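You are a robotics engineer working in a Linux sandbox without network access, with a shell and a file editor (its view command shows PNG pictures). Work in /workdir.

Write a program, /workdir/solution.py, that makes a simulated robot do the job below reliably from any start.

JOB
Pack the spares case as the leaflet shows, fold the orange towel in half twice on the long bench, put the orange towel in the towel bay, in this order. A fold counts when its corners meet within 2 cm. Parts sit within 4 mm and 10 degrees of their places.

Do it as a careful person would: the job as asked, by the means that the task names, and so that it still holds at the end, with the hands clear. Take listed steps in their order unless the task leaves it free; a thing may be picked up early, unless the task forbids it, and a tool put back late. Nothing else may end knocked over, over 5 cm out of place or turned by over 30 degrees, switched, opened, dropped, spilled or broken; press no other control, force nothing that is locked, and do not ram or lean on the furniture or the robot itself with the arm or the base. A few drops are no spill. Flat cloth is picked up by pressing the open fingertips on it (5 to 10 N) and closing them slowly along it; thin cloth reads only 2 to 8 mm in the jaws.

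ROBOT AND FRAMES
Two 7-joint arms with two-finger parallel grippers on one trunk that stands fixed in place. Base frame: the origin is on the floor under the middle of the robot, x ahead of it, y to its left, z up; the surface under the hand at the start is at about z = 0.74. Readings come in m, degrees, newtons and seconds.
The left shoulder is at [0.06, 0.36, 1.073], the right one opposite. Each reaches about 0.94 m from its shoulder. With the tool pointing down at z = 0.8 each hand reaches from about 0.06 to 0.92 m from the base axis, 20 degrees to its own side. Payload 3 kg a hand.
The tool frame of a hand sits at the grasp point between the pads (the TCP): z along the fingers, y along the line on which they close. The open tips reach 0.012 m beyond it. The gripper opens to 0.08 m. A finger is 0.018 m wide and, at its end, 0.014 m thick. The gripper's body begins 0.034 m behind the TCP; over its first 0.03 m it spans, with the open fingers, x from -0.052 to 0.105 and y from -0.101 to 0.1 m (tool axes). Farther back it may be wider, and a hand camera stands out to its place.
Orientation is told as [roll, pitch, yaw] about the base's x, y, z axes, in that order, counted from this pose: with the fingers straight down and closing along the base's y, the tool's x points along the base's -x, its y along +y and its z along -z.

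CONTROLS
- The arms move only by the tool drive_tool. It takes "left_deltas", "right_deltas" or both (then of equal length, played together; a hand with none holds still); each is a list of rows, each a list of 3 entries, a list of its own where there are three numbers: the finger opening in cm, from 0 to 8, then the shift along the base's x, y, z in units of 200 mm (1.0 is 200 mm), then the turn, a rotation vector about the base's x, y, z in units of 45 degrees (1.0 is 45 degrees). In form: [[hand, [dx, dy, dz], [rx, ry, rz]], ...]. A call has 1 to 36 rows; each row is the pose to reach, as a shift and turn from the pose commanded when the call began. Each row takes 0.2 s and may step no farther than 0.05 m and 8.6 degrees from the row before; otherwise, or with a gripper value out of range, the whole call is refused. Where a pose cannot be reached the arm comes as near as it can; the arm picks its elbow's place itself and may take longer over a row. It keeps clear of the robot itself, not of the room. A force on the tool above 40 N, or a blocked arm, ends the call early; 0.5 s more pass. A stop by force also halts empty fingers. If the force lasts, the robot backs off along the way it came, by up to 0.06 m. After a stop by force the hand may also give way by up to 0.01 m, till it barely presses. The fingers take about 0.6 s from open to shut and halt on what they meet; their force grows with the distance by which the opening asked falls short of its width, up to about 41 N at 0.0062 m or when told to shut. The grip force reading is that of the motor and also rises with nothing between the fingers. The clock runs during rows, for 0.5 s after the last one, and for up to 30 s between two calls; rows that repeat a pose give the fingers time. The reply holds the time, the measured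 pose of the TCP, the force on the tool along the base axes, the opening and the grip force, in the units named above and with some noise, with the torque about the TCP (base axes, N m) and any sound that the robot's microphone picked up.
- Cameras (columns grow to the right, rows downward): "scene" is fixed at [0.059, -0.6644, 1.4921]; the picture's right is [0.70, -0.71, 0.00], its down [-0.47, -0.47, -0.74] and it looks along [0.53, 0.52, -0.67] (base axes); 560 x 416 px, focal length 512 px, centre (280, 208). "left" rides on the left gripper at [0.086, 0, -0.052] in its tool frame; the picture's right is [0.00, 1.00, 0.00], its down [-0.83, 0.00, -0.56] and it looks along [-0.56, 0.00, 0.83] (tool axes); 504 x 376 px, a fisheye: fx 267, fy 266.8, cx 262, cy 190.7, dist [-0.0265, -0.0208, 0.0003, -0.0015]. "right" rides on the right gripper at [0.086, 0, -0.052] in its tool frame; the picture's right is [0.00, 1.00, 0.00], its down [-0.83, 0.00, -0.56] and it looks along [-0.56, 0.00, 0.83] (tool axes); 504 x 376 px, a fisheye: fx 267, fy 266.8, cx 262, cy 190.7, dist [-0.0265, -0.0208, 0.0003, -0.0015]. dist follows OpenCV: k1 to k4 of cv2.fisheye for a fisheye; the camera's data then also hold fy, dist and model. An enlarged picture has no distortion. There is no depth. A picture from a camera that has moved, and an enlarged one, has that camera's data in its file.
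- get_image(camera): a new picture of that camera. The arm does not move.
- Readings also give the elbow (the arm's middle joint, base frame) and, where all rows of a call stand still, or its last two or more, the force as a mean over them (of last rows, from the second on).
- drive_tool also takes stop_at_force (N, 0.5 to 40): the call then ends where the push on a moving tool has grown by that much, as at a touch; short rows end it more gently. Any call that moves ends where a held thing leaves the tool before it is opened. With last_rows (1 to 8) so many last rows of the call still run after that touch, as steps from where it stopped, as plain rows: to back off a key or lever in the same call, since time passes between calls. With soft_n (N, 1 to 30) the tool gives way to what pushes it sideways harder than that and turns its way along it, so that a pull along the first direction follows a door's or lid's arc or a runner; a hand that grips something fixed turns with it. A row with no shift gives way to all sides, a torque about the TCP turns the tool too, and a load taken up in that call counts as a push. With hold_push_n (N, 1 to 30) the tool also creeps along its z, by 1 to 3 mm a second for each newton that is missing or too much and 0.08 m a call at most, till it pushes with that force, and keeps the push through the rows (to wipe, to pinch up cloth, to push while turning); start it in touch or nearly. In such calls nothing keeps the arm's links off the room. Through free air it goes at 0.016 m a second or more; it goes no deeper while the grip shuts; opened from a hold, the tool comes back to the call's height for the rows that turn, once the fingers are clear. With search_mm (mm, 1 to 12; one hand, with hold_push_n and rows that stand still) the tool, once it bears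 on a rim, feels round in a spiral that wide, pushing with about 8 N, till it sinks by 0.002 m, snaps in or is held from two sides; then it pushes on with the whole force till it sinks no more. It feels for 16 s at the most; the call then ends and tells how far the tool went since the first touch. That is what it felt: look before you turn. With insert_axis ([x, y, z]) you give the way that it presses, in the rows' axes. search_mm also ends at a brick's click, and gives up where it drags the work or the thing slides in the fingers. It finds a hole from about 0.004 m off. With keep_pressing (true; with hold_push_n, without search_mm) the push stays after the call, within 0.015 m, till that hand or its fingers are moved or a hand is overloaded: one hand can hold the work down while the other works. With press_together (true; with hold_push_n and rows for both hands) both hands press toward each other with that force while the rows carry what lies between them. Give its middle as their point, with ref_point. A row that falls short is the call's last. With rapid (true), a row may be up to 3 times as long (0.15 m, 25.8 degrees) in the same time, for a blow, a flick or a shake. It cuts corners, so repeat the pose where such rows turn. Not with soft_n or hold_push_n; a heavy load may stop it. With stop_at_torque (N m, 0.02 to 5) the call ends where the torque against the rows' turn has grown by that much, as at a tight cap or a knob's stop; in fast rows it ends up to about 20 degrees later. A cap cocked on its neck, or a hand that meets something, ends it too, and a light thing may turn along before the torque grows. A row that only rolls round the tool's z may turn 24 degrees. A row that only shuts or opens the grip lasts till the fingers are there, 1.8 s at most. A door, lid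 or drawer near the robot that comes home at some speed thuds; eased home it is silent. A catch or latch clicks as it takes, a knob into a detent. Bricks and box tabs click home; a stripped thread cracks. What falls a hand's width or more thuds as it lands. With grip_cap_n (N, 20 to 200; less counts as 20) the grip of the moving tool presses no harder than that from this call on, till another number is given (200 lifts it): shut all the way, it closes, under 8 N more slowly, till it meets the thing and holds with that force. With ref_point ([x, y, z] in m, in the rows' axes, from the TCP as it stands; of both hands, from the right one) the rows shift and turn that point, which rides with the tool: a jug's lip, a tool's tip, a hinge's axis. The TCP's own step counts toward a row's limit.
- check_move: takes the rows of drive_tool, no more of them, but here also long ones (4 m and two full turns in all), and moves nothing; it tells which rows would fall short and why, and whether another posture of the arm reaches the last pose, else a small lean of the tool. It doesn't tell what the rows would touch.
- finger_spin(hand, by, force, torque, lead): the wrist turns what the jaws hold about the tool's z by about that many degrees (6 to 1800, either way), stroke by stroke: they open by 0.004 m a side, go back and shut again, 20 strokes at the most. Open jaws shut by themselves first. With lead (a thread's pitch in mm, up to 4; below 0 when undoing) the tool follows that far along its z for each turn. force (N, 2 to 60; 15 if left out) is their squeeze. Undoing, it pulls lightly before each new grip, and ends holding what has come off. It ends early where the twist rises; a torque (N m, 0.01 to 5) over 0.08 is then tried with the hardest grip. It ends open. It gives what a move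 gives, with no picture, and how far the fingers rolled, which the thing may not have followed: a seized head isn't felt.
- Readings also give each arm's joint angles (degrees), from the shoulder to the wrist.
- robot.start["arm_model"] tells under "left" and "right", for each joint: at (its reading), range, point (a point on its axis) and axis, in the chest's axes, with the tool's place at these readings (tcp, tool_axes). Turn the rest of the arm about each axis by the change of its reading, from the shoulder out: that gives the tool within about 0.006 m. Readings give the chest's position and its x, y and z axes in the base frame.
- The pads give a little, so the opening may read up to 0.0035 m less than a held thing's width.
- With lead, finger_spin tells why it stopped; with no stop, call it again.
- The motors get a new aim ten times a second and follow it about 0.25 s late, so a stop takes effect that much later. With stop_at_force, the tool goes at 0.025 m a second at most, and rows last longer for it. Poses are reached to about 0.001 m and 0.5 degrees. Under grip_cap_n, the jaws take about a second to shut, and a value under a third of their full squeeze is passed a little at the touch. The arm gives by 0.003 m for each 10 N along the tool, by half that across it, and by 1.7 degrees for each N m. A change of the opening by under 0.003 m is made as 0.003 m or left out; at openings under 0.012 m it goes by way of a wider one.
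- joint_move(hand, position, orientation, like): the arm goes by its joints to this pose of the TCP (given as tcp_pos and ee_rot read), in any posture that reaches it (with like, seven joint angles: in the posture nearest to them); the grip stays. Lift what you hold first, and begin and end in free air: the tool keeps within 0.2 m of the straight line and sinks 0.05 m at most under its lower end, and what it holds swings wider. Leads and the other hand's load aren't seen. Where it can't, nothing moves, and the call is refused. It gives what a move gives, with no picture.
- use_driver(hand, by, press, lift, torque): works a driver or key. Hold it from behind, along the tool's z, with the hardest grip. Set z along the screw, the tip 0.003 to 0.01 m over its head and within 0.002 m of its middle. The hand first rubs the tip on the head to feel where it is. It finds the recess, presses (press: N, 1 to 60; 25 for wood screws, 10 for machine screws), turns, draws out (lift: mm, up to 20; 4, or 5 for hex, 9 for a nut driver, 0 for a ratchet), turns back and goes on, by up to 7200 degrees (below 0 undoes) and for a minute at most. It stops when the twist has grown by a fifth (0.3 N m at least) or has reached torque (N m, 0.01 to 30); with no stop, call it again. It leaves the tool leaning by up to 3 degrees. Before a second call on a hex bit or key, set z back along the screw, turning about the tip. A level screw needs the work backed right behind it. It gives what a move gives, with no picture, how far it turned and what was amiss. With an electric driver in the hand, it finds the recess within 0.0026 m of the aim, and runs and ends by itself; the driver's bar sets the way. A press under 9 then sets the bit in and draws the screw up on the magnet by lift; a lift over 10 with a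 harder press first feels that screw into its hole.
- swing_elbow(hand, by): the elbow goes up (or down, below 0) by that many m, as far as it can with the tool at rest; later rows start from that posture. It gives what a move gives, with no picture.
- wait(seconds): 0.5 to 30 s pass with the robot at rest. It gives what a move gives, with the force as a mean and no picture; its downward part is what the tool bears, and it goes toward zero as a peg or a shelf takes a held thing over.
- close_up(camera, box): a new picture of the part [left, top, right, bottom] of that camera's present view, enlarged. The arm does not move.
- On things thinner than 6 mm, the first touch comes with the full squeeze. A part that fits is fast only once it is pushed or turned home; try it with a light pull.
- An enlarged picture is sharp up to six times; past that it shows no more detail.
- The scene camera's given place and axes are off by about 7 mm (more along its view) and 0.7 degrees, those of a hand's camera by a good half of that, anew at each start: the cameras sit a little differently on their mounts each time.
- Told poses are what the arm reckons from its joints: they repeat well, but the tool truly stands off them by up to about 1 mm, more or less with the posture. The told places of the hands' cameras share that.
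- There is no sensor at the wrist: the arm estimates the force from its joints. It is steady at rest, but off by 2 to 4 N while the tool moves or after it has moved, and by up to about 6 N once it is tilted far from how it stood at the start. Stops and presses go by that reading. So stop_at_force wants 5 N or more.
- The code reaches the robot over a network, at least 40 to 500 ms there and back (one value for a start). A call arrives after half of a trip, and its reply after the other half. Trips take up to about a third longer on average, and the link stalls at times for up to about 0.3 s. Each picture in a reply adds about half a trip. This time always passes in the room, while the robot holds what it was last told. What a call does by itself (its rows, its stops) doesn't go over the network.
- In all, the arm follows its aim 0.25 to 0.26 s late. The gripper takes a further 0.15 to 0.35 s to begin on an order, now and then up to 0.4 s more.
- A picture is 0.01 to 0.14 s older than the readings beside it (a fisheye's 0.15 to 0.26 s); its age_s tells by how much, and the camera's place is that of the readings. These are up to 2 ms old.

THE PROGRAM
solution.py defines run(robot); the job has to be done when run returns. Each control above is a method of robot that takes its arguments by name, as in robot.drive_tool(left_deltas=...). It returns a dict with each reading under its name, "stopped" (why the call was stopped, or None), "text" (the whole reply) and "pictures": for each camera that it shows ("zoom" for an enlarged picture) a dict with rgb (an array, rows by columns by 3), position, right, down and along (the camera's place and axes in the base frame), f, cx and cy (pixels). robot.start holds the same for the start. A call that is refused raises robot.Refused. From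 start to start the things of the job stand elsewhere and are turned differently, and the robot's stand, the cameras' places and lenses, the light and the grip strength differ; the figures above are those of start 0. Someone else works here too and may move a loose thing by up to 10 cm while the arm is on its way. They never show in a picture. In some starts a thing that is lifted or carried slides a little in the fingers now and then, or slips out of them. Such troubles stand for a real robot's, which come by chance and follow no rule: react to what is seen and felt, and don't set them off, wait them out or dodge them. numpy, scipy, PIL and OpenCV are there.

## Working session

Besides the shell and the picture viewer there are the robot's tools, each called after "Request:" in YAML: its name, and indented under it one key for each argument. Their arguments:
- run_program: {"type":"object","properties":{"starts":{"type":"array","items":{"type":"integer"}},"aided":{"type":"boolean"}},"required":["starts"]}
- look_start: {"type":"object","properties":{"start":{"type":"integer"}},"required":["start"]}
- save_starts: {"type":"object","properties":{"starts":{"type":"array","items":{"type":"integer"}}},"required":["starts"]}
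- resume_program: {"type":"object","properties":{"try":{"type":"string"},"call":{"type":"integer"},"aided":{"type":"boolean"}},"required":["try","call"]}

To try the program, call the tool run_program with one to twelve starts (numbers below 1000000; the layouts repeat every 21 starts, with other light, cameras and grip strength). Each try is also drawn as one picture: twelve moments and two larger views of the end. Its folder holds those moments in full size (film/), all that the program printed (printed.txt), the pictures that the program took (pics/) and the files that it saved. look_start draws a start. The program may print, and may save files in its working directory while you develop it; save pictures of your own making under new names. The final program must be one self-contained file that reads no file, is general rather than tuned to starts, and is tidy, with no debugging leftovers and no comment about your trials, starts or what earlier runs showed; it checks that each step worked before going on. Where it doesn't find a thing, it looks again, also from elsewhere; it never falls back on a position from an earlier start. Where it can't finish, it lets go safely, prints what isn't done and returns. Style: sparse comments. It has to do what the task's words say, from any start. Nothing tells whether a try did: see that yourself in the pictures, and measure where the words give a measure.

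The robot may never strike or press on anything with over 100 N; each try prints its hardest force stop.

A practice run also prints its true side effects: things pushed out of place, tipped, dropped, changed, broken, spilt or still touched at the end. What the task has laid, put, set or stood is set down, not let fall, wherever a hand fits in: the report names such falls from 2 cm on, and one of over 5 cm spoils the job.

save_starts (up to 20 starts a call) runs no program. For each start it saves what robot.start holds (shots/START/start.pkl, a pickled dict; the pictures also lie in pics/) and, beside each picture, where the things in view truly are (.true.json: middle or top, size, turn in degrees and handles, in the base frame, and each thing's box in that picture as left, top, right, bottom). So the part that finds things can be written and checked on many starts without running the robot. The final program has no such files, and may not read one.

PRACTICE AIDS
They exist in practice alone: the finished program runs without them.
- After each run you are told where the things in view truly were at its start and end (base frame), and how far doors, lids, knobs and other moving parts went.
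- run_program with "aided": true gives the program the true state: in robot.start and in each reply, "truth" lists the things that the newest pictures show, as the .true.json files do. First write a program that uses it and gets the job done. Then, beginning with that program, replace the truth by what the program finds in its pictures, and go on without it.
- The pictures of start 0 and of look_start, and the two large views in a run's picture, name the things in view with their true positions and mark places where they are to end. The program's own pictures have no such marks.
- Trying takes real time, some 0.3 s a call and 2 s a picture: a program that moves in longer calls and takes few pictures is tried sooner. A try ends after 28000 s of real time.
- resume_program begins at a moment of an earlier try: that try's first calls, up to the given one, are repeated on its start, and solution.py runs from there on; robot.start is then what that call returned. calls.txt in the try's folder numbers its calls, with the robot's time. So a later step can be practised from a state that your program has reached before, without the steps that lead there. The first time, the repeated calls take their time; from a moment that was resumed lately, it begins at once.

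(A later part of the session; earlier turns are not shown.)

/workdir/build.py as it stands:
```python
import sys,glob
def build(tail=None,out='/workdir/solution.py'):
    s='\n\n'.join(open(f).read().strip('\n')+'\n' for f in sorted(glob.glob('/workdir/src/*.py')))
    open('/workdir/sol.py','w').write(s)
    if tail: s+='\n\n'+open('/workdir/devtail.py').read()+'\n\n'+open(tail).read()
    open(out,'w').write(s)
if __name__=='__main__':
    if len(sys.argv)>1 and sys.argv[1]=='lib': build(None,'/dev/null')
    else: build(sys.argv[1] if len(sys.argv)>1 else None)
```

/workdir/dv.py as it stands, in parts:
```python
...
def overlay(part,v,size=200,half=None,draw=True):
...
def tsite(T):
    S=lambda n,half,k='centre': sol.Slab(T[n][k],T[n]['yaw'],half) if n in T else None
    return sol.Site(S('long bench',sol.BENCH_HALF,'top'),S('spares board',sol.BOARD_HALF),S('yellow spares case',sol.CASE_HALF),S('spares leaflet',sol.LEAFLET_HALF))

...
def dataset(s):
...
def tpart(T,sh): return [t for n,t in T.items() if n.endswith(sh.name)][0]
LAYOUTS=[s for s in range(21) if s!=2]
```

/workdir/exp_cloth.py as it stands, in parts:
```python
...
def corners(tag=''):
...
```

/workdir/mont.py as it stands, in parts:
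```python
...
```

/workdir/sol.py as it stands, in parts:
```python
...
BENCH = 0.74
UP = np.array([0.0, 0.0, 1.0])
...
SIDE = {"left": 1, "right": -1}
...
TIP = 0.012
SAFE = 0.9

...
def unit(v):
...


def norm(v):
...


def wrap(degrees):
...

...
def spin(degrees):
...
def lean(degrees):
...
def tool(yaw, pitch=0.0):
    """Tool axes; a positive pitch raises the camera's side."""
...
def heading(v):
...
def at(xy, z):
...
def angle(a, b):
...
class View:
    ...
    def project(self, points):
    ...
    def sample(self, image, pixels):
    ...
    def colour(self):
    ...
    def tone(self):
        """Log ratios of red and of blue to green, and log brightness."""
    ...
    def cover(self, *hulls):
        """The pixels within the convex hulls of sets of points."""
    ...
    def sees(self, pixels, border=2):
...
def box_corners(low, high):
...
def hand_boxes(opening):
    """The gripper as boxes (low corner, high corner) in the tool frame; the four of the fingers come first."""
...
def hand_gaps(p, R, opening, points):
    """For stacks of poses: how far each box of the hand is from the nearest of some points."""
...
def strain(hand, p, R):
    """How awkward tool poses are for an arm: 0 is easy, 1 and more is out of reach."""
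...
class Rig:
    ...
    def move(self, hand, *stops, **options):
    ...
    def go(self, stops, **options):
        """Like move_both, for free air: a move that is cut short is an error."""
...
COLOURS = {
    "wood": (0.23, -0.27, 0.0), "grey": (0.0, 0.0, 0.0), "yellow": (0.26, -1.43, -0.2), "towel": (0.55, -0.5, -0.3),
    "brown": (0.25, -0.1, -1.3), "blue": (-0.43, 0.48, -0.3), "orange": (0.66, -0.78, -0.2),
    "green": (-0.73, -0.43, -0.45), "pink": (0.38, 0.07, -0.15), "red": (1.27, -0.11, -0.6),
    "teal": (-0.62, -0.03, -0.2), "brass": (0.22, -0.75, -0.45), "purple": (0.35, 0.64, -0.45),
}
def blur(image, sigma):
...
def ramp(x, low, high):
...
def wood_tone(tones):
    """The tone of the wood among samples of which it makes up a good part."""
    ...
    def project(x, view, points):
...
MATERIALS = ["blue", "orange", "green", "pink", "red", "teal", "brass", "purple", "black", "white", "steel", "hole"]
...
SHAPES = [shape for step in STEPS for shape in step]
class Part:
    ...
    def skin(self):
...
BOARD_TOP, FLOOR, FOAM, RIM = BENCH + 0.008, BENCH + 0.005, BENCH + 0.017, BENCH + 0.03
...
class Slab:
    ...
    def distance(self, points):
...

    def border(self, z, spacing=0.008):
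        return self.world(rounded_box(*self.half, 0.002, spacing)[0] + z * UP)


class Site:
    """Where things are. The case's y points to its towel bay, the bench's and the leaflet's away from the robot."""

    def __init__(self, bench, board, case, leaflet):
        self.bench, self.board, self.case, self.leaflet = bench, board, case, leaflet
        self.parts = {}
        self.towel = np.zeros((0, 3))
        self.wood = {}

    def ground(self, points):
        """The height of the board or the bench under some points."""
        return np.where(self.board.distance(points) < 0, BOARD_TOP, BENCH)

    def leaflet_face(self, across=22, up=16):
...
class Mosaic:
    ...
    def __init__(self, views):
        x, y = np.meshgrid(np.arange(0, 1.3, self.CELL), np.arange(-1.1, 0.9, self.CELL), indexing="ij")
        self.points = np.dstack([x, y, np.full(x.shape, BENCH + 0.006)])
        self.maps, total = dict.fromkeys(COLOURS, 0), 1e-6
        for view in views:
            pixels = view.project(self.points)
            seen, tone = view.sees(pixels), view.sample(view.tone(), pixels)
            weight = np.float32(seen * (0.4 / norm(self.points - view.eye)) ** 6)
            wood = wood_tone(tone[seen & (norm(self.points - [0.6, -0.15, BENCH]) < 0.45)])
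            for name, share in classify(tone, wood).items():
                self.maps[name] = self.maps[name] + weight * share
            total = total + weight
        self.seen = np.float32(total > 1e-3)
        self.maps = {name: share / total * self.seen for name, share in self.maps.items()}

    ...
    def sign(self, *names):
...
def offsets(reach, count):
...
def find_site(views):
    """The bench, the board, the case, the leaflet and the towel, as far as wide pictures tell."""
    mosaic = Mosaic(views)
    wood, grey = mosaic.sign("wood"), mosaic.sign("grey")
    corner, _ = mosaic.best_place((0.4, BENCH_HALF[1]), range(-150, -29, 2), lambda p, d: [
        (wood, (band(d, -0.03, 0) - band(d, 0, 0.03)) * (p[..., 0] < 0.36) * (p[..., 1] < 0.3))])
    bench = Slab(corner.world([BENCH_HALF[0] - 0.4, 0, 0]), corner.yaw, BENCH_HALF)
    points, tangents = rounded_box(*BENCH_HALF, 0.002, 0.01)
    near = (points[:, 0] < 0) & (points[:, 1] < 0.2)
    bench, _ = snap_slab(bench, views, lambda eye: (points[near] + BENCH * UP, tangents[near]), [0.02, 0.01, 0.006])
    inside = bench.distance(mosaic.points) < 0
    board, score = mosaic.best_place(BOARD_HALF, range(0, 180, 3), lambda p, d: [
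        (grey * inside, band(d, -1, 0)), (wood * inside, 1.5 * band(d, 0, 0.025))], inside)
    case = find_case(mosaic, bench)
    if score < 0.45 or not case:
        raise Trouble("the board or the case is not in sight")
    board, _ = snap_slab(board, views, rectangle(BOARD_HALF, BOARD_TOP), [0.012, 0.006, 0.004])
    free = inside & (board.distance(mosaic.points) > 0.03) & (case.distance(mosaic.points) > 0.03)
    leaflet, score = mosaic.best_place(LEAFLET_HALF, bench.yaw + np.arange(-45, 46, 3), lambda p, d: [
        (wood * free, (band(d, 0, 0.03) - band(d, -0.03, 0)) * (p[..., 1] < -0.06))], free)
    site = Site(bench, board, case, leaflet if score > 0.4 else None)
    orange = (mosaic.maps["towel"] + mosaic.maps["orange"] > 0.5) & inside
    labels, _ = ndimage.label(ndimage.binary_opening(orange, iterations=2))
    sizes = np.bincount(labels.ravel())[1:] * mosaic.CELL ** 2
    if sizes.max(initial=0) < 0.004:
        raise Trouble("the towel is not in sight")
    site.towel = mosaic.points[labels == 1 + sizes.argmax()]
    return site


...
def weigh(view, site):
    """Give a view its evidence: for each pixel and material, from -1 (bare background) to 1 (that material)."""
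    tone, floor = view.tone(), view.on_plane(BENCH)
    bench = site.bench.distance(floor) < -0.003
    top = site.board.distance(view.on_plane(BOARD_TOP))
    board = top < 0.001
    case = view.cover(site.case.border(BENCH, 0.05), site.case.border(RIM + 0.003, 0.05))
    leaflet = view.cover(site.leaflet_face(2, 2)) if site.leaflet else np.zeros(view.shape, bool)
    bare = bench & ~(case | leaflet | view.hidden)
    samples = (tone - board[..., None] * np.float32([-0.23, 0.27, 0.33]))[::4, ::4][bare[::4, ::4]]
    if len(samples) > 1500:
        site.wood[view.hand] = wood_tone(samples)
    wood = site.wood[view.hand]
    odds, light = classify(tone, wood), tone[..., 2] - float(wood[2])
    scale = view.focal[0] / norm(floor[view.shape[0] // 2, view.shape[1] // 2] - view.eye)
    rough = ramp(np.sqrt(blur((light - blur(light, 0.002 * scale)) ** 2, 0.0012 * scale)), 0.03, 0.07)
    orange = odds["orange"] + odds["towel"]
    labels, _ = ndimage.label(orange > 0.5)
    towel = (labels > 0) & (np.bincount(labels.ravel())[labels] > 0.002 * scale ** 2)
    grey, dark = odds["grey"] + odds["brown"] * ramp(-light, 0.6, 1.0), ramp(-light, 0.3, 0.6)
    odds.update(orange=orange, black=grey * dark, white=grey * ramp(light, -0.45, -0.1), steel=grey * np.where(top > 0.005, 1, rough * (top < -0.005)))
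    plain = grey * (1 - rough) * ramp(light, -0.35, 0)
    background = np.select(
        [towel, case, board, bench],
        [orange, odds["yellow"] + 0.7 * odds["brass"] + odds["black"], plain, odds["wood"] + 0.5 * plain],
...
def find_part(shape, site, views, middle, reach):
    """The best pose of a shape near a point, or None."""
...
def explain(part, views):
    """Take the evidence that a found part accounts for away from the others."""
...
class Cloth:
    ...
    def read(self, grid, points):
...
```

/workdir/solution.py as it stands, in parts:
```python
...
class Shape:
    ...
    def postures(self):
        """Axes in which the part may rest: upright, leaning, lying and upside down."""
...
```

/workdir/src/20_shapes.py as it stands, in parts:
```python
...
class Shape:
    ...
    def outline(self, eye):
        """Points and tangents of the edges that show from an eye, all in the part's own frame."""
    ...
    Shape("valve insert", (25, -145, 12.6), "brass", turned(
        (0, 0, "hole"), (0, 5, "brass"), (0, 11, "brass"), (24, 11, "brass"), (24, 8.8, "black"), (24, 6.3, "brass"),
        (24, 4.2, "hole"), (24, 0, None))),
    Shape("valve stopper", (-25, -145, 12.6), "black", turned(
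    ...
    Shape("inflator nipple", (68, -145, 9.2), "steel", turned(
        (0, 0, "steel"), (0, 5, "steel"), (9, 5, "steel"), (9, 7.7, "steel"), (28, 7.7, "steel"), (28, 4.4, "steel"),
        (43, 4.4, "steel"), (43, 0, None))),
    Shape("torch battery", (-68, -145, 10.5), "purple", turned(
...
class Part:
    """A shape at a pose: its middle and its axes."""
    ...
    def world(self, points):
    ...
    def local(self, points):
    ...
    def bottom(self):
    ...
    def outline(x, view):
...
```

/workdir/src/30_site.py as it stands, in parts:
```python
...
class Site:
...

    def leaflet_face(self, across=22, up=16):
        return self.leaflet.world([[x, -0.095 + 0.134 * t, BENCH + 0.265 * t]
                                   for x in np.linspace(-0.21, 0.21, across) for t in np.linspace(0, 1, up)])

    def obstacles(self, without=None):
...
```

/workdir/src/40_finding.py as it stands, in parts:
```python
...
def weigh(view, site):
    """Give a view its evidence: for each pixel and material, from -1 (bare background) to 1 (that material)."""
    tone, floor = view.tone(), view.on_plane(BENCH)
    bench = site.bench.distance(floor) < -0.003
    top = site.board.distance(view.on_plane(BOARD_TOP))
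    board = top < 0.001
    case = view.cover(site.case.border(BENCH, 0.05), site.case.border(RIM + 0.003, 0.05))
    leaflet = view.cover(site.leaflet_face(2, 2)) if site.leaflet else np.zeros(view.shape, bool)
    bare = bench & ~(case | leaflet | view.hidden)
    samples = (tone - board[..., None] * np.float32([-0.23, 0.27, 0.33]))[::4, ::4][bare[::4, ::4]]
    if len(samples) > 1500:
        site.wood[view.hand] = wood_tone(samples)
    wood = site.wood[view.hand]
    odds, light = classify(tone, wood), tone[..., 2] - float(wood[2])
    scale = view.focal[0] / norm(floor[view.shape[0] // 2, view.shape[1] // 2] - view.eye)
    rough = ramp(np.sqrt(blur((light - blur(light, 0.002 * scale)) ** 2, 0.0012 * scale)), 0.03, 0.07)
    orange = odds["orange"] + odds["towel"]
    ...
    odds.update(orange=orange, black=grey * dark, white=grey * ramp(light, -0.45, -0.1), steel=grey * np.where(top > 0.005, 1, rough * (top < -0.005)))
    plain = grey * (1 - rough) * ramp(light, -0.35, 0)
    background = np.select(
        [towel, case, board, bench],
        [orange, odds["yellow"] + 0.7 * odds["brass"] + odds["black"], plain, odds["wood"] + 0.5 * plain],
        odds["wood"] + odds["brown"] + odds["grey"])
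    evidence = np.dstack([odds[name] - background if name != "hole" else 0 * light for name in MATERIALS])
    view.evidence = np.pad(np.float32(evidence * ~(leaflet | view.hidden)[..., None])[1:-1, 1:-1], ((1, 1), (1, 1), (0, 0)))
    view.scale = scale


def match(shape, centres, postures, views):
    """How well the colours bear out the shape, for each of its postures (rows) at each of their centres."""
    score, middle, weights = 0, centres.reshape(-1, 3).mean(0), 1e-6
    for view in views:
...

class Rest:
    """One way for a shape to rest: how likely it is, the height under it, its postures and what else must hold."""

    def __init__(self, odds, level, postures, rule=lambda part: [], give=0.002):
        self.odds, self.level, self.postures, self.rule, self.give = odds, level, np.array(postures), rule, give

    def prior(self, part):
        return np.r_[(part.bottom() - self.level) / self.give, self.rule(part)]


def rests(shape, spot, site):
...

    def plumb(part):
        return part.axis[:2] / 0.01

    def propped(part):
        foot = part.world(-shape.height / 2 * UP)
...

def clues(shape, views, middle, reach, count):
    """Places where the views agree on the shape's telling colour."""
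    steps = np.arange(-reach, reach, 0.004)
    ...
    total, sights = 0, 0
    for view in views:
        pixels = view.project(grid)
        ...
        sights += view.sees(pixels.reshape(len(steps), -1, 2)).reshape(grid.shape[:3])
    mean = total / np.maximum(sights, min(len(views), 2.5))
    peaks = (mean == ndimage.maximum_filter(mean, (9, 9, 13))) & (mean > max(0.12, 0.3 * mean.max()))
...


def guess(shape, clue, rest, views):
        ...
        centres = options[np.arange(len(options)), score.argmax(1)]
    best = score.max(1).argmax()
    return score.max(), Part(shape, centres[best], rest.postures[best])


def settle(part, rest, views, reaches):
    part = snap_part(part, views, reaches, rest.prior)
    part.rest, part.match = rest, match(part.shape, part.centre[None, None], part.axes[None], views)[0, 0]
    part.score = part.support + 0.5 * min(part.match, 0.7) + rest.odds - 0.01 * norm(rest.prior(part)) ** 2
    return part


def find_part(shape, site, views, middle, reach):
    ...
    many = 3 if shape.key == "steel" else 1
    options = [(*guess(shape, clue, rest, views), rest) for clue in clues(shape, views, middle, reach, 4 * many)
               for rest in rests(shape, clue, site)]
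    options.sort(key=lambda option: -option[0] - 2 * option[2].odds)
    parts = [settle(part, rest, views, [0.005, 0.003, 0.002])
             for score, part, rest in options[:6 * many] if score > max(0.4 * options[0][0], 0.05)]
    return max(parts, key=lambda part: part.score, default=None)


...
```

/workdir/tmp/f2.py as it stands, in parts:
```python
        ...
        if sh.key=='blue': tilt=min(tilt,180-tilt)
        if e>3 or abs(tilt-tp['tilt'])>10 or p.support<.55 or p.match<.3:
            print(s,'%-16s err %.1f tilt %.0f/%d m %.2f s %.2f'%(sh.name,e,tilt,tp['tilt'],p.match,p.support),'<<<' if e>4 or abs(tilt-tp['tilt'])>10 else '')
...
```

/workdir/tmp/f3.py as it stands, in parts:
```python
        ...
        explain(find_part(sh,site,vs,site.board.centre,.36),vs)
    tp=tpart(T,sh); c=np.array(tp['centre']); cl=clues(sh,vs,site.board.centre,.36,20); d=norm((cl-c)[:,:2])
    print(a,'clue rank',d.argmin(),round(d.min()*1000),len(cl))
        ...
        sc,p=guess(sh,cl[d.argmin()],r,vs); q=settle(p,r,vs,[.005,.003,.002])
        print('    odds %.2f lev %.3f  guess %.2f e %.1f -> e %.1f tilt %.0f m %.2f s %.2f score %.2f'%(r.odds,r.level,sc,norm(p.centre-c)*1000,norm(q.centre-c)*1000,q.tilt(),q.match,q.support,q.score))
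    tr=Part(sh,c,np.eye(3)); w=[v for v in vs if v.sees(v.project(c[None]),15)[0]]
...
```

View /workdir/tmp/m.png

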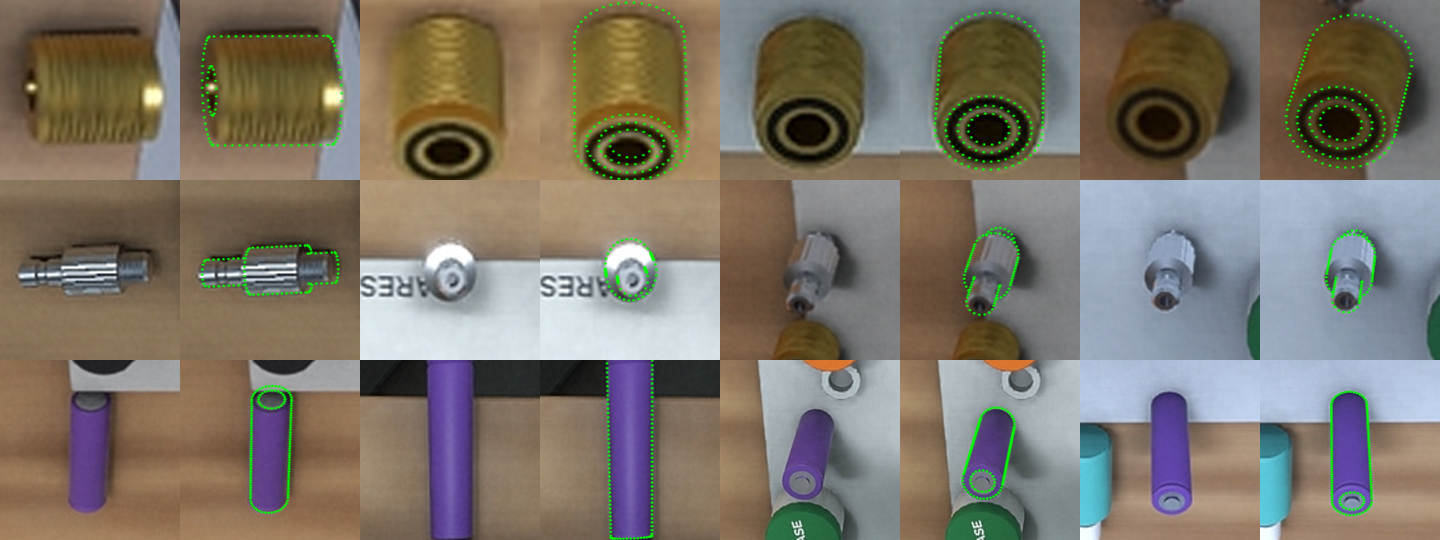

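```bash
cd /workdir && python3 - <<'E'
s=open('src/20_shapes.py').read()
s=s.replace('''        (0, 0, "hole"), (0, 5, "brass"), (0, 11, "brass"), (24, 11, "brass"), (24, 8.8, "black"), (24, 6.3, "brass"),
        (24, 4.2, "hole"), (24, 0, None))),''','''        (0, 0, "hole"), (0, 4.5, "brass"), (0, 9.5, "brass"), (1.5, 10.7, "brass"), (24, 10.7, "brass"), (24, 8.8, "black"),
        (24, 6.5, "brass"), (24, 4.4, "hole"), (24, 0, None))),''')
s=s.replace('''(9, 7.7, "steel"), (28, 7.7, "steel"), (28, 4.4, "steel"),
        (43, 4.4, "steel"), (43, 0, None))),''','''(9, 7.7, "steel"), (27.5, 7.7, "steel"), (29, 4.4, "steel"),
        (43, 4.2, "steel"), (43, 1.8, "hole"), (43, 0, None))),''')
open('src/20_shapes.py','w').write(s)
s=open('src/40_finding.py').read()
s=s.replace('''    view.scale = scale
''','''    view.scale = scale
    soft = blur(view.colour(), max(0.0004 * scale, 0.6))
    dy, dx = np.gradient(soft, axis=(0, 1)) / (0.12 + soft.mean(-1, keepdims=True))
    doubled = np.dstack([(dx ** 2 - dy ** 2).sum(-1), (2 * dx * dy).sum(-1)])
    view.edges = np.float32(doubled / (norm(doubled)[..., None] + 0.03 ** 2) * ~view.hidden[..., None])
''')
s=s.replace('''class Rest:''','''def contour(part, views, shifts=np.zeros((1, 3))):
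    """How well the pictures' edges run along the part's outline, from -1 to 1, for some shifts of the part."""
    score, count = np.zeros(len(shifts)), 30
    for view in views:
        points, tangents = part.shape.outline(part.local(view.eye))
        pixels = view.project(part.world(points))
        seen = view.sees(pixels)
        if seen.any():
            x, y = unit(view.project(part.world(points + 1e-4 * tangents)) - pixels)[seen].T
            moved = pixels[seen] + (view.project(part.centre + shifts) - view.project(part.centre))[:, None]
            score += (view.sample(view.edges, moved) * np.c_[y ** 2 - x ** 2, -2 * x * y]).sum((1, 2))
            count += seen.sum()
    return score / count


class Rest:''')
s=s.replace('''    best = score.max(1).argmax()
    return score.max(), Part(shape, centres[best], rest.postures[best])
''','''    best = score.max(1).argmax()
    part = Part(shape, centres[best], rest.postures[best])
    shifts = offsets(0.024, 41) if shape.key == "steel" else offsets(0.005, 11)
    score = contour(part, views, shifts) + 0.4 * match(shape, part.centre + shifts[None], part.axes[None], views)[0]
    return score.max() + rest.odds, part.moved(np.r_[shifts[score.argmax()], 0, 0, 0])
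''')
s=s.replace('''    part.score = part.support + 0.5 * min(part.match, 0.7) + rest.odds - 0.01 * norm(rest.prior(part)) ** 2
''','''    part.contour = contour(part, views)[0]
    part.score = part.contour + 0.4 * part.match + rest.odds - 0.01 * norm(rest.prior(part)) ** 2
''')
s=s.replace("options.sort(key=lambda option: -option[0] - 2 * option[2].odds)","options.sort(key=lambda option: -option[0])")
s=s.replace("[0.005, 0.003, 0.002])\n             for score, part, rest in options[:6 * many] if score > max(0.4 * options[0][0], 0.05)]","[0.004, 0.002, 0.0015])\n             for score, part, rest in options[:5] if score > options[0][0] - 0.3]")
s=s.replace('''    def plumb(part):
        return part.axis[:2] / 0.01
''','''    def plumb(part):
        astray = site.board.distance(part.centre) * (1 if part.bottom() > BENCH + 0.004 else -1)
        return np.r_[part.axis[:2] / 0.01, max(astray, 0) / 0.002]
''')
open('src/40_finding.py','w').write(s)
E
sed -i 's/p.support<.55 or p.match<.3/p.score<.6/; s/m %.2f s %.2f'"'"'%(sh.name,e,tilt,tp\[.tilt.\],p.match,p.support)/m %.2f s %.2f c %.2f sc %.2f'"'"'%(sh.name,e,tilt,tp["tilt"],p.match,p.support,p.contour,p.score)/' tmp/f2.py
python3 build.py lib; python3 tmp/f2.py
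```

```text
0 inflator nipple  err 1.5 tilt 0/0 m 0.27 s 0.70 c 0.47 sc 0.57 
1 inflator nipple  err 2.3 tilt 0/0 m 0.38 s 0.61 c 0.44 sc 0.58 
4 marker beacon    err 3.1 tilt 0/0 m 0.42 s 0.74 c 0.83 sc 0.98 
4 valve insert     err 3.3 tilt 0/0 m 0.38 s 0.50 c 0.67 sc 0.81 
4 inflator nipple  err 2.1 tilt 0/0 m 0.15 s 0.59 c 0.33 sc 0.39 
5 inflator nipple  err 1.8 tilt 0/0 m 0.43 s 0.54 c 0.39 sc 0.56 
6 inflator nipple  err 1.4 tilt 0/0 m 0.16 s 0.53 c 0.44 sc 0.50 
7 inflator nipple  err 372.2 tilt 0/0 m 0.53 s 0.31 c 0.27 sc 0.48 <<<
8 inflator nipple  err 2.1 tilt 0/0 m 0.18 s 0.53 c 0.45 sc 0.52 
9 marker beacon    err 3.2 tilt 0/0 m 0.49 s 0.67 c 0.79 sc 0.96 
9 inflator nipple  err 1.3 tilt 89/90 m 0.40 s 0.61 c 0.48 sc 0.59 
10 inflator nipple  err 0.5 tilt 0/0 m 0.22 s 0.55 c 0.41 sc 0.49 
11 inflator nipple  err 1.6 tilt 0/0 m 0.25 s 0.66 c 0.44 sc 0.54 
12 inflator nipple  err 1.4 tilt 91/90 m 0.35 s 0.58 c 0.44 sc 0.53 
13 inflator nipple  err 2.3 tilt 89/90 m 0.42 s 0.62 c 0.46 sc 0.58 
14 inflator nipple  err 373.2 tilt 0/0 m 0.56 s 0.32 c 0.27 sc 0.50 <<<
15 inflator nipple  err 1.0 tilt 0/0 m 0.18 s 0.62 c 0.45 sc 0.52 
16 inflator nipple  err 1.1 tilt 0/0 m 0.17 s 0.61 c 0.47 sc 0.54 
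17 inflator nipple  err 0.6 tilt 0/0 m 0.18 s 0.65 c 0.39 sc 0.47 
18 marker beacon    err 3.1 tilt 0/0 m 0.61 s 0.32 c 0.73 sc 0.97 
18 inflator nipple  err 2.2 tilt 0/0 m 0.29 s 0.59 c 0.47 sc 0.58 
19 inflator nipple  err 273.7 tilt 95/90 m 0.38 s 0.43 c 0.43 sc 0.52 <<<
20 mouthpiece       err 3.0 tilt 0/0 m 1.05 s 0.47 c 0.64 sc 1.04 
20 inflator nipple  err 0.9 tilt 0/0 m 0.26 s 0.54 c 0.39 sc 0.49 
3 bad of 200 5.895171642303467
```

```bash
cd /workdir && cat > tmp/f4.py <<'E'
import sys; sys.path.insert(0,'/workdir')
from dv import *
from sol import *
rows=[]
np.set_printoptions(precision=3,suppress=True)
for s in (7,14,19):
    V,site,T=dataset(s); vs=V[10:16]
    for v in vs: weigh(v,site)
    for sh in sorted(SHAPES,key=lambda sh:MATERIALS.index(sh.key)):
        p=find_part(sh,site,vs,site.board.centre,.36)
        if 'nipple' in sh.name: break
        explain(p,vs)
    print(s,p.centre,site.bench.distance(p.centre),site.board.distance(p.centre),site.leaflet.distance(p.centre))
    w=[v for v in vs if v.sees(v.project(p.centre[None]))[0]]
    row=[overlay(p,v,200,.06) for v in w]
    rows.append(np.hstack((row+[row[0]*0]*10)[:6]))
cv2.imwrite('tmp/m.png',np.vstack(rows))
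E
python3 tmp/f4.py
```

```text
7 [0.845 0.133 0.762] -0.22672628068831746 0.13939833374448576 0.002246339104447742
14 [ 0.827 -0.104  0.761] -0.22294554387187507 0.24308993266891496 -0.0002461645000263746
19 [0.958 0.025 0.747] -0.18945175528893451 0.2553933367820858 -0.0030381209643486062
```

View /workdir/tmp/m.png

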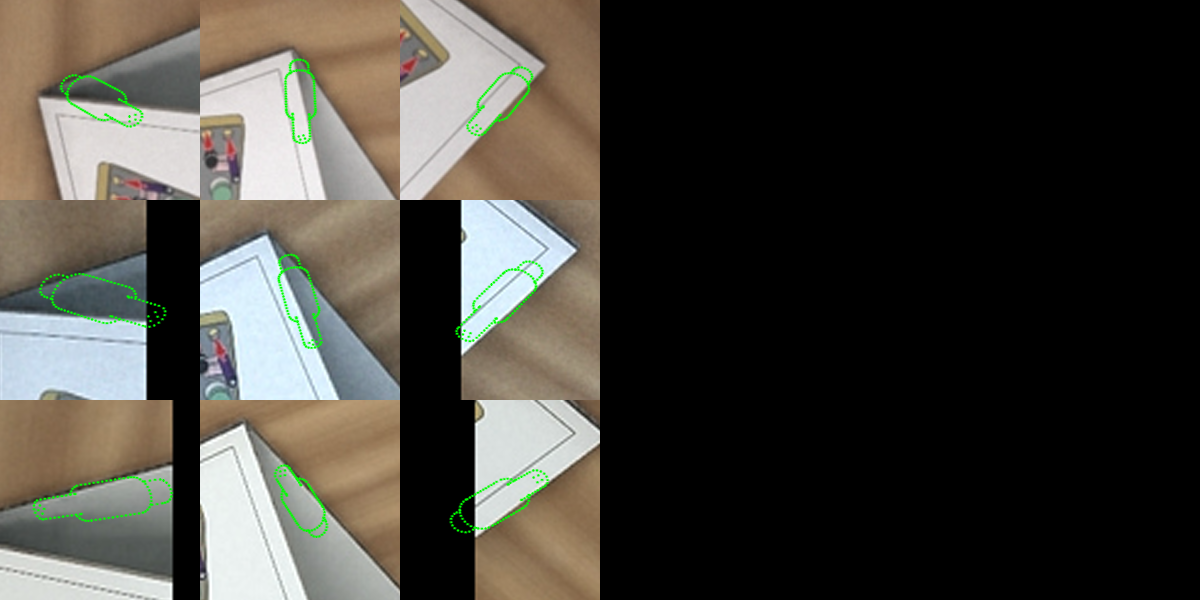

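```bash
cd /workdir && python3 - <<'E'
s=open('src/40_finding.py').read()
s=s.replace('''    leaflet = view.cover(site.leaflet_face(2, 2)) if site.leaflet else np.zeros(view.shape, bool)
''','''    leaflet = view.cover(*[site.leaflet_hull()] if site.leaflet else [])
''')
s=s.replace("def clues(shape, views, middle, reach, count):","def clues(shape, site, views, middle, reach, count):")
s=s.replace("mean = total / np.maximum(sights, min(len(views), 2.5))","mean = total / np.maximum(sights, min(len(views), 2.5)) * (site.bench.distance(grid) < 0.03)")
s=s.replace("clues(shape, views, middle, reach, 4 * many)","clues(shape, site, views, middle, reach, 4 * many)")
open('src/40_finding.py','w').write(s)
s=open('src/30_site.py').read()
s=s.replace('''    def leaflet_face(self, across=22, up=16):
        return self.leaflet.world([[x, -0.095 + 0.134 * t, BENCH + 0.265 * t]
                                   for x in np.linspace(-0.21, 0.21, across) for t in np.linspace(0, 1, up)])
''','''    def leaflet_face(self):
        return self.leaflet.world([[x, -0.095 + 0.134 * t, BENCH + 0.265 * t]
                                   for x in np.linspace(-0.21, 0.21, 22) for t in np.linspace(0, 1, 16)])

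    def leaflet_hull(self):
        return self.leaflet.world([[x, y, z] for x in (-0.225, 0.225)
                                   for y, z in ((-0.105, BENCH), (0.11, BENCH), (0.04, BENCH + 0.28))])
''')
open('src/30_site.py','w').write(s)
E
sed -i 's/p.score<.6/p.score<.45/; s/if e>3 or/if e>3.5 or/' tmp/f2.py; python3 build.py lib; python3 tmp/f2.py
```

```text
4 inflator nipple  err 2.1 tilt 0/0 m 0.15 s 0.59 c 0.33 sc 0.39 
7 inflator nipple  err 143.9 tilt 0/0 m 0.33 s 0.31 c 0.25 sc 0.37 <<<
1 bad of 200 5.326977729797363
```

```bash
cd /workdir && sed -i 's/clues(sh,vs,site.board.centre/clues(sh,site,vs,site.board.centre/; s/s %.2f score %.2f/c %.2f score %.2f/; s/q.match,q.support,q.score/q.match,q.contour,q.score/' tmp/f3.py && python3 tmp/f3.py 7:nipple 4:nipple
```

```text
7:nipple clue rank 0 1 5
    odds 0.00 lev 0.740  guess 0.36 e 1.0 -> e 0.9 tilt 0 m 0.08 c 0.31 score 0.34
    odds -0.10 lev 0.740  guess 0.29 e 1.3 -> e 3.7 tilt 180 m 0.09 c 0.30 score 0.19
    odds -0.05 lev 0.740  guess -0.06 e 16.7 -> e 16.2 tilt 88 m -0.37 c 0.16 score -0.04
    odds -0.05 lev 0.740  guess -0.07 e 13.9 -> e 14.6 tilt 90 m -0.30 c 0.10 score -0.07
4:nipple clue rank 1 23 3
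    odds 0.00 lev 0.748  guess 0.35 e 2.0 -> e 2.1 tilt 0 m 0.15 c 0.33 score 0.39
    odds -0.20 lev 0.748  guess 0.08 e 1.6 -> e 3.7 tilt 180 m 0.16 c 0.31 score 0.14
    odds -0.15 lev 0.748  guess 0.24 e 23.5 -> e 23.8 tilt 90 m 0.51 c 0.15 score 0.21
    odds -0.15 lev 0.748  guess 0.21 e 25.4 -> e 26.0 tilt 88 m 0.48 c 0.15 score 0.19
```

```bash
cd /workdir
python3 - <<'E'
s=open('src/40_finding.py').read()
s=s.replace('''    if len(samples) > 1500:
        site.wood[view.hand] = wood_tone(samples)
    wood = site.wood[view.hand]
''','''    wood = site.wood[view.hand]
    samples = samples[norm(samples[:, :2] - wood[:2]) < 0.12]
    if len(samples) > 1000:
        wood = np.median(samples, axis=0)
''')
open('src/40_finding.py','w').write(s)
s=open('src/35_survey.py').read()
s=s.replace('''        self.maps, total = dict.fromkeys(COLOURS, 0), 1e-6
''','''        self.maps, self.wood, total = dict.fromkeys(COLOURS, 0), {}, 1e-6
''')
s=s.replace("            wood = wood_tone(tone[seen & (norm","            wood = self.wood[view.hand] = wood_tone(tone[seen & (norm")
s=s.replace("site = Site(bench, board, case, leaflet if score > 0.4 else None)","site = Site(bench, board, case, leaflet if score > 0.4 else None, mosaic.wood)")
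open('src/35_survey.py','w').write(s)
s=open('src/30_site.py').read()
s=s.replace('''    def __init__(self, bench, board, case, leaflet):
        self.bench, self.board, self.case, self.leaflet = bench, board, case, leaflet
        self.parts = {}
        self.towel = np.zeros((0, 3))
        self.wood = {}

    def ground(self, points):
        """The height of the board or the bench under some points."""
        return np.where(self.board.distance(points) < 0, BOARD_TOP, BENCH)
''','''    def __init__(self, bench, board, case, leaflet, wood):
        self.bench, self.board, self.case, self.leaflet, self.wood = bench, board, case, leaflet, wood
        self.parts = {}
        self.towel = np.zeros((0, 3))

    def seat(self, shape):
        """A shape in its pocket."""
        return Part(shape, self.case.world(at(shape.pocket, FLOOR + shape.height / 2)), self.case.axes)
''')
s=s.replace('''    def border(self, z, spacing=0.008):''','''    def corners(self, z):
        return self.world(box_corners([*-self.half, z], [*self.half, z]))

    def border(self, z, spacing=0.008):''')
open('src/30_site.py','w').write(s)
E
sed -i "s/S('spares leaflet',sol.LEAFLET_HALF))/S('spares leaflet',sol.LEAFLET_HALF),{})/" dv.py
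cat > src/50_planning.py <<'E'
# ---------------------------------------------------------------- planning how to move a part

def hand_skin():
    """Points on the shut gripper, and the way each of them goes as it opens."""
    points, ways = [], []
    for k, (low, high) in enumerate(hand_boxes(0)):
        spacing = 0.006 if k < 4 else 0.011 if k in (4, 6, 7, 8) else 0.02
        grid = np.array(list(itertools.product(*[np.linspace(a, b, int((b - a) / spacing) + 2) for a, b in zip(low, high)])))
        grid = grid[(grid == high).any(1) | (grid == low)[:, :2].any(1)]
        points.append(grid)
        ways.append(np.tile([0, 0.5 * np.sign(low[1] + high[1]) * (k < 4), 0], (len(grid), 1)))
    return np.float32(np.concatenate(points)), np.float32(np.concatenate(ways))


class Terrain:
    """The height of all that is on the bench but one part, with a narrow and with a wide margin round it."""
    CELL, CORNER, SIZE = 0.001, np.array([0.0, -1.0]), (1800, 1300)
    SKIN, WAYS = hand_skin()

    def __init__(self, site, without):
        height = np.full(self.SIZE, BENCH, np.float32)

        def paint(points):
            cells = np.int32((points[:, :2] - self.CORNER) / self.CELL)
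            cv2.fillConvexPoly(height, cv2.convexHull(cells), float(points[:, 2].max()))

        paint(site.board.corners(BOARD_TOP))
        paint(site.case.corners(RIM))
        paint(site.case.world(box_corners([-0.094, -0.171, FOAM], [0.094, -0.011, FOAM])))
        paint(site.case.world(box_corners([-0.093, -0.006, FLOOR], [0.093, 0.171, FLOOR])))
        pieces = [part.world(shape.rings[i:i + 2].reshape(-1, 3)) for shape, part in site.parts.items()
                  if shape is not without for i in range(len(shape.materials))]
        pieces.append(site.towel + 0.055 * UP)
        if site.leaflet:
            pieces += [site.leaflet.world(box_corners([-0.225, -0.11 + 0.134 * t, 0], [0.225, 0.11, BENCH + 0.03 + 0.265 * t]))
                       for t in np.linspace(0, 1, 10)]
        for piece in sorted(pieces, key=lambda piece: piece[:, 2].max()):
            paint(piece)
        self.heights = np.dstack([cv2.dilate(height, cv2.getStructuringElement(cv2.MORPH_ELLIPSE, (size, size)))
                                  for size in (3, 11)])

    def headroom(self, points):
        cells = np.int32((points[..., :2] - np.float32(self.CORNER)) / self.CELL)
        under = self.heights[cells[..., 1].clip(0, self.SIZE[0] - 1), cells[..., 0].clip(0, self.SIZE[1] - 1)]
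        return (points[..., 2:] - under).min(-2)

    def clearance(self, p, R, openings):
        """For stacks of poses: how far the hand could sink, with the narrow and with the wide margin."""
        points = self.SKIN + np.float32(openings).reshape(-1, 1, 1) * self.WAYS
        return self.headroom(points @ np.float32(R).transpose(0, 2, 1) + np.float32(p)[:, None])

    def cost(self, hand, p, R, openings):
        """For stacks of poses that the hand comes down to: a cost, infinite where it cannot."""
        load = np.maximum(strain(hand, p, R), strain(hand, p * [1, 1, 0] + SAFE * UP, R))
        cost = np.where((load < 0.85) & (R[:, 2, 2] < -0.3), np.maximum(load - 0.45, 0) ** 2 * 3, np.inf)
        for chunk in np.array_split(np.nonzero(cost < np.inf)[0], len(p) // 500 + 1):
            narrow, wide = self.clearance(p[chunk], R[chunk], openings[chunk]).T
            cost[chunk] += np.where(narrow > 0.0015, 0.3 * ramp(wide, 0.003, 0) + 0.25 * ramp(narrow, 0.006, 0.0015), np.inf)
        return cost


class Holds:
    """Ways to hold a shape: poses of the tool in its frame, the widths there and all over, and a cost for each."""

    def __init__(self, p, R, width, girth, cost):
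        self.p, self.R, self.width, self.girth, self.cost = p, R, width, girth, cost

    def __getitem__(self, which):
        return Holds(self.p[which], self.R[which], self.width[which], self.girth[which], self.cost[which])

    def poses(self, centres, axes):
        """The tool's poses for each hold (rows) with the part in each of some poses."""
        return centres + np.einsum("mij,nj->nmi", axes, self.p), axes @ self.R[:, None]

    def costs(self, hand, terrain, centres, axes, play):
        p, R = self.poses(centres, axes)
        openings = np.repeat(self.girth + 2 * play, len(axes))
        return terrain.cost(hand, p.reshape(-1, 3), R.reshape(-1, 3, 3), openings).reshape(p.shape[:2])


def find_holds(shape, pitches, asides):
    """The holds at some angles to the shape's axis, with the TCP on the axis or some way back from it."""
    yaw, pitch, level, aside = np.array(list(itertools.product(
        [0] if shape.round else [0, 90], pitches, np.arange(0.008, shape.height + 0.009, 0.002) - shape.height / 2, asides))).T
    R = np.array([tool(*angles) for angles in zip(yaw, pitch)])
    p = level[:, None] * UP - aside[:, None] * unit(R[..., 2] * [1, 1, 0])
    widths = 2 * (shape.widths[0] + shape.widths[1] * (yaw[:, None] > 0))
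    x, _, z = np.moveaxis((shape.levels[:, None] * UP - p[:, None]) @ R, -1, 0)
    depth = np.min([0.009 - np.abs(x), TIP - z, z + 0.008], axis=0)
    width = (widths * (depth > -0.001)).max(1)
    touch = ramp(depth, 0.0005, 0.005) * (widths > width[:, None] - 0.0012)
    grip = np.minimum(touch.sum(1) * shape.height / len(shape.levels), 0.009)
    lever = np.abs(touch @ shape.levels) / (touch.sum(1) + 1e-6) * np.abs(np.sin(np.radians(pitch)))
    clear = hand_gaps(p, R, 0.08, shape.skin)[:, 4:].min(1) > 0.005
    grip = grip * clear * (width > 0.008) * (width > 0.5 * widths.max(1))
    holds = Holds(p, R, width, widths.max(1), 0.6 * (1 - grip / grip.max()) + 4 * lever + 8 * aside)
    return holds[grip > 0.25 * grip.max()]


def turns(shape):
    """The turns about its axis that leave a shape as it is."""
    return np.array([spin(yaw) for yaw in range(0, 360, 15 if shape.round else 180)])


def levelled(part):
    """The part with its y axis level, if it is round."""
    if not part.shape.round:
        return part.axes
    y = unit(np.cross(UP, part.axis)) if 3 < part.tilt() < 177 else unit(np.cross(part.axis, [1, 0, 0]))
    return np.c_[np.cross(y, part.axis), y, part.axis]


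class Goals:
    """Poses in which a part may be let go, with a cost for each, and the play the fingers get on either side of it."""

    def __init__(self, centres, axes, cost, play):
        self.centres, self.axes = np.repeat(centres, len(axes), axis=0), np.tile(axes, (len(centres), 1, 1))
        self.cost, self.play = np.repeat(cost, len(axes)), play

    def costs(self, hand, terrain, holds):
        return self.cost + holds.costs(hand, terrain, self.centres, self.axes, self.play)


def pocket_goals(site, shape):
    """In the pocket, or a little short of its floor where the fingers have no room."""
    seat, short = site.seat(shape), np.array([0, 0.003, 0.006])
    return Goals(seat.centre + short[:, None] * UP, seat.axes @ turns(shape), 40 * short, 0.003)


def bench_goals(site, shape, upright):
    """On free spots of the bench that the right hand reaches well."""
    spots = site.spots(0.02)
    others = np.concatenate([site.towel] + [part.skin() for other, part in site.parts.items() if other is not shape])
    room = np.minimum(site.room(spots), norm(spots[:, None, :2] - others[::3, :2]).min(1))
    load = strain("right", spots + 0.04 * UP, np.tile(tool(45), (len(spots), 1, 1)))
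    cost = 8 * np.maximum(0.075 - room, 0) + np.maximum(load - 0.4, 0) + 0.2 * norm(spots - at(site.board.centre, BENCH))
    chosen = []
    for i in np.argsort(cost):
        if room[i] > 0.035 and len(chosen) < 8 and all(norm(spots[i] - spots[k]) > 0.06 for k in chosen):
            chosen.append(i)
    rests = [np.eye(3)] if upright else [lean(90), lean(-90)] if shape.round else [lean(side) @ spin(90) for side in (90, -90)]
    axes = np.array([spin(yaw) @ R for yaw in range(0, 360, 20) for R in rests])
    height = -(shape.rings.reshape(-1, 3) @ axes[0, 2]).min()
    return Goals(spots[chosen] + height * UP, axes, cost[chosen], 0.007)


class Move:
    """A hand, its hold on a part, its pose at the pick, and where the part is to go."""

    def __init__(self, cost, hand, hold, pose, goals, goal):
        self.cost, self.hand, self.hold, self.pose, self.goals, self.goal = cost, hand, hold, pose, goals, goal


def best_move(hand, terrain, part, holds, goals, shunned):
    """The cheapest way for a hand to take a part to one of some goals, or None."""
    axes = levelled(part) @ turns(part.shape)
    p, R = holds.poses(part.centre, axes)
    picks = holds.cost[:, None] + holds.costs(hand, terrain, part.centre, axes, PLAY) + 0.4 * np.abs(R[..., 2, 1])
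    for other in shunned:
        picks += 0.5 * (norm(p - other[0]) < 0.008) * (norm(R - other[1]).max(-1) < 0.4)
    best = None
    for i in np.argsort(picks.min(1))[:60]:
        if not picks[i].min() + goals.cost.min() < (best.cost if best else np.inf):
            break
        q, S = (stack[0] for stack in holds[[i]].poses(goals.centres, goals.axes))
        total = (picks[i][:, None] + goals.costs(hand, terrain, holds[[i]])
                 + 0.0005 * angle(R[i, :, None, :, 0], S[:, :, 0]))
        j, k = np.unravel_index(total.argmin(), total.shape)
        if total[j, k] < (best.cost if best else np.inf):
            best = Move(total[j, k], hand, holds[[i]], (p[i, j], R[i, j]), goals, (q[k], S[k]))
    return best


def plan_move(site, part, shunned=()):
    """Into the pocket if one move does it; else upright on the bench; else lying there."""
    shape, terrain, tilt = part.shape, Terrain(site, part.shape), part.tilt()
    moves = []

    def add(hands, pitches, asides, goals, penalty):
        holds = find_holds(shape, pitches, asides)
        holds.cost += penalty + 0.005 * np.abs(angle(holds.R[..., 2], -UP) - angle(tool(0, pitches[0])[:, 2], -UP))
        if all(move.cost > penalty + 0.3 for move in moves):
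            moves.extend(filter(None, [best_move(hand, terrain, part, holds, goals, shunned) for hand in hands]))

    if tilt < 50:
        add(["right"], (0, 12, -12, 24, -24, 35), [0], pocket_goals(site, shape), 0)
        add(SIDE, (0, 15, -15, 30, -30, 45), [0], bench_goals(site, shape, True), 1.0)
    elif tilt < 125:
        add(SIDE, (55, 62, 70, -35, -40), np.arange(0, 0.0115, 0.0016), bench_goals(site, shape, True), 1.0)
    if tilt > 50:
        add(SIDE, (90, -90, 75, -75, 105, -105) if tilt < 125 else (145, -125, 140, -120), np.arange(0, 0.009, 0.002),
            bench_goals(site, shape, False), 2.5)
    return min(moves, key=lambda move: move.cost, default=None)
E
sed -i 's/^SAFE = 0.9$/SAFE = 0.9\nPLAY = 0.0045/' src/00_core.py
python3 build.py lib; python3 tmp/g2.py > /dev/null; cat > tmp/f5.py <<'E'
import sys; sys.path.insert(0,'/workdir')
from dv import *
from sol import *
out={}
for s in LAYOUTS:
    V,site,T=dataset(s); vs=V[10:16]
    for v in vs: weigh(v,site)
    out[s]={}
    for sh in sorted(SHAPES,key=lambda sh:MATERIALS.index(sh.key)):
        p=find_part(sh,site,vs,site.board.centre,.36); explain(p,vs); tp=tpart(T,sh)
        if norm(p.centre-tp['centre'])>.005 or abs(p.tilt()-tp['tilt'])>10 and sh.key!='blue': print('bad',s,sh.name); p=Part(sh,tp['centre'],np.eye(3))
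        if 50<tp['tilt']<130: print(s,sh.name,'tilt',round(p.tilt()),tp['tilt'],'dyaw',round(wrap(heading(p.axis)-tp['yaw'])),end=' | ')
        out[s][sh.name]=(p.centre,p.axes)
pickle.dump(out,open('tmp/found.pkl','wb'))
E
python3 tmp/f5.py
```

```text
0 seal pot tilt 93 90 dyaw 90 | 0 mouthpiece tilt 87 84 dyaw -90 | 1 seal pot tilt 94 90 dyaw -90 | 1 defog bottle tilt 89 90 dyaw 91 | 1 valve insert tilt 89 90 dyaw -74 | 1 valve stopper tilt 82 77 dyaw 62 | 3 mouthpiece tilt 83 84 dyaw 89 | 3 valve insert tilt 89 90 dyaw -90 | 5 valve insert tilt 89 90 dyaw 90 | 5 torch battery tilt 91 90 dyaw 90 | 6 mouthpiece tilt 87 84 dyaw -91 | bad 7 inflator nipple
9 mouthpiece tilt 82 84 dyaw -92 | 9 inflator nipple tilt 89 90 dyaw 163 | 10 seal pot tilt 95 90 dyaw 90 | 10 mouthpiece tilt 87 84 dyaw -91 | 10 defog bottle tilt 89 90 dyaw 90 | 10 torch battery tilt 89 90 dyaw -173 | 11 marker beacon tilt 88 90 dyaw 90 | 11 valve insert tilt 90 90 dyaw 0 | 12 marker beacon tilt 87 90 dyaw 89 | 12 torch battery tilt 89 90 dyaw 90 | 12 inflator nipple tilt 91 90 dyaw 89 | 13 valve stopper tilt 78 77 dyaw -119 | 13 inflator nipple tilt 89 90 dyaw -90 | 14 valve stopper tilt 93 90 dyaw -89 | 15 seal pot tilt 91 90 dyaw -92 | 16 marker beacon tilt 89 90 dyaw 90 | 16 valve insert tilt 86 90 dyaw 90 | 16 valve stopper tilt 88 90 dyaw 0 | 17 valve insert tilt 91 90 dyaw -91 | 17 torch battery tilt 89 90 dyaw -90 | 18 valve insert tilt 89 90 dyaw 90 | 19 valve insert tilt 89 90 dyaw 90 | 19 inflator nipple tilt 94 90 dyaw -88 | 20 seal pot tilt 87 90 dyaw -90 | 
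```

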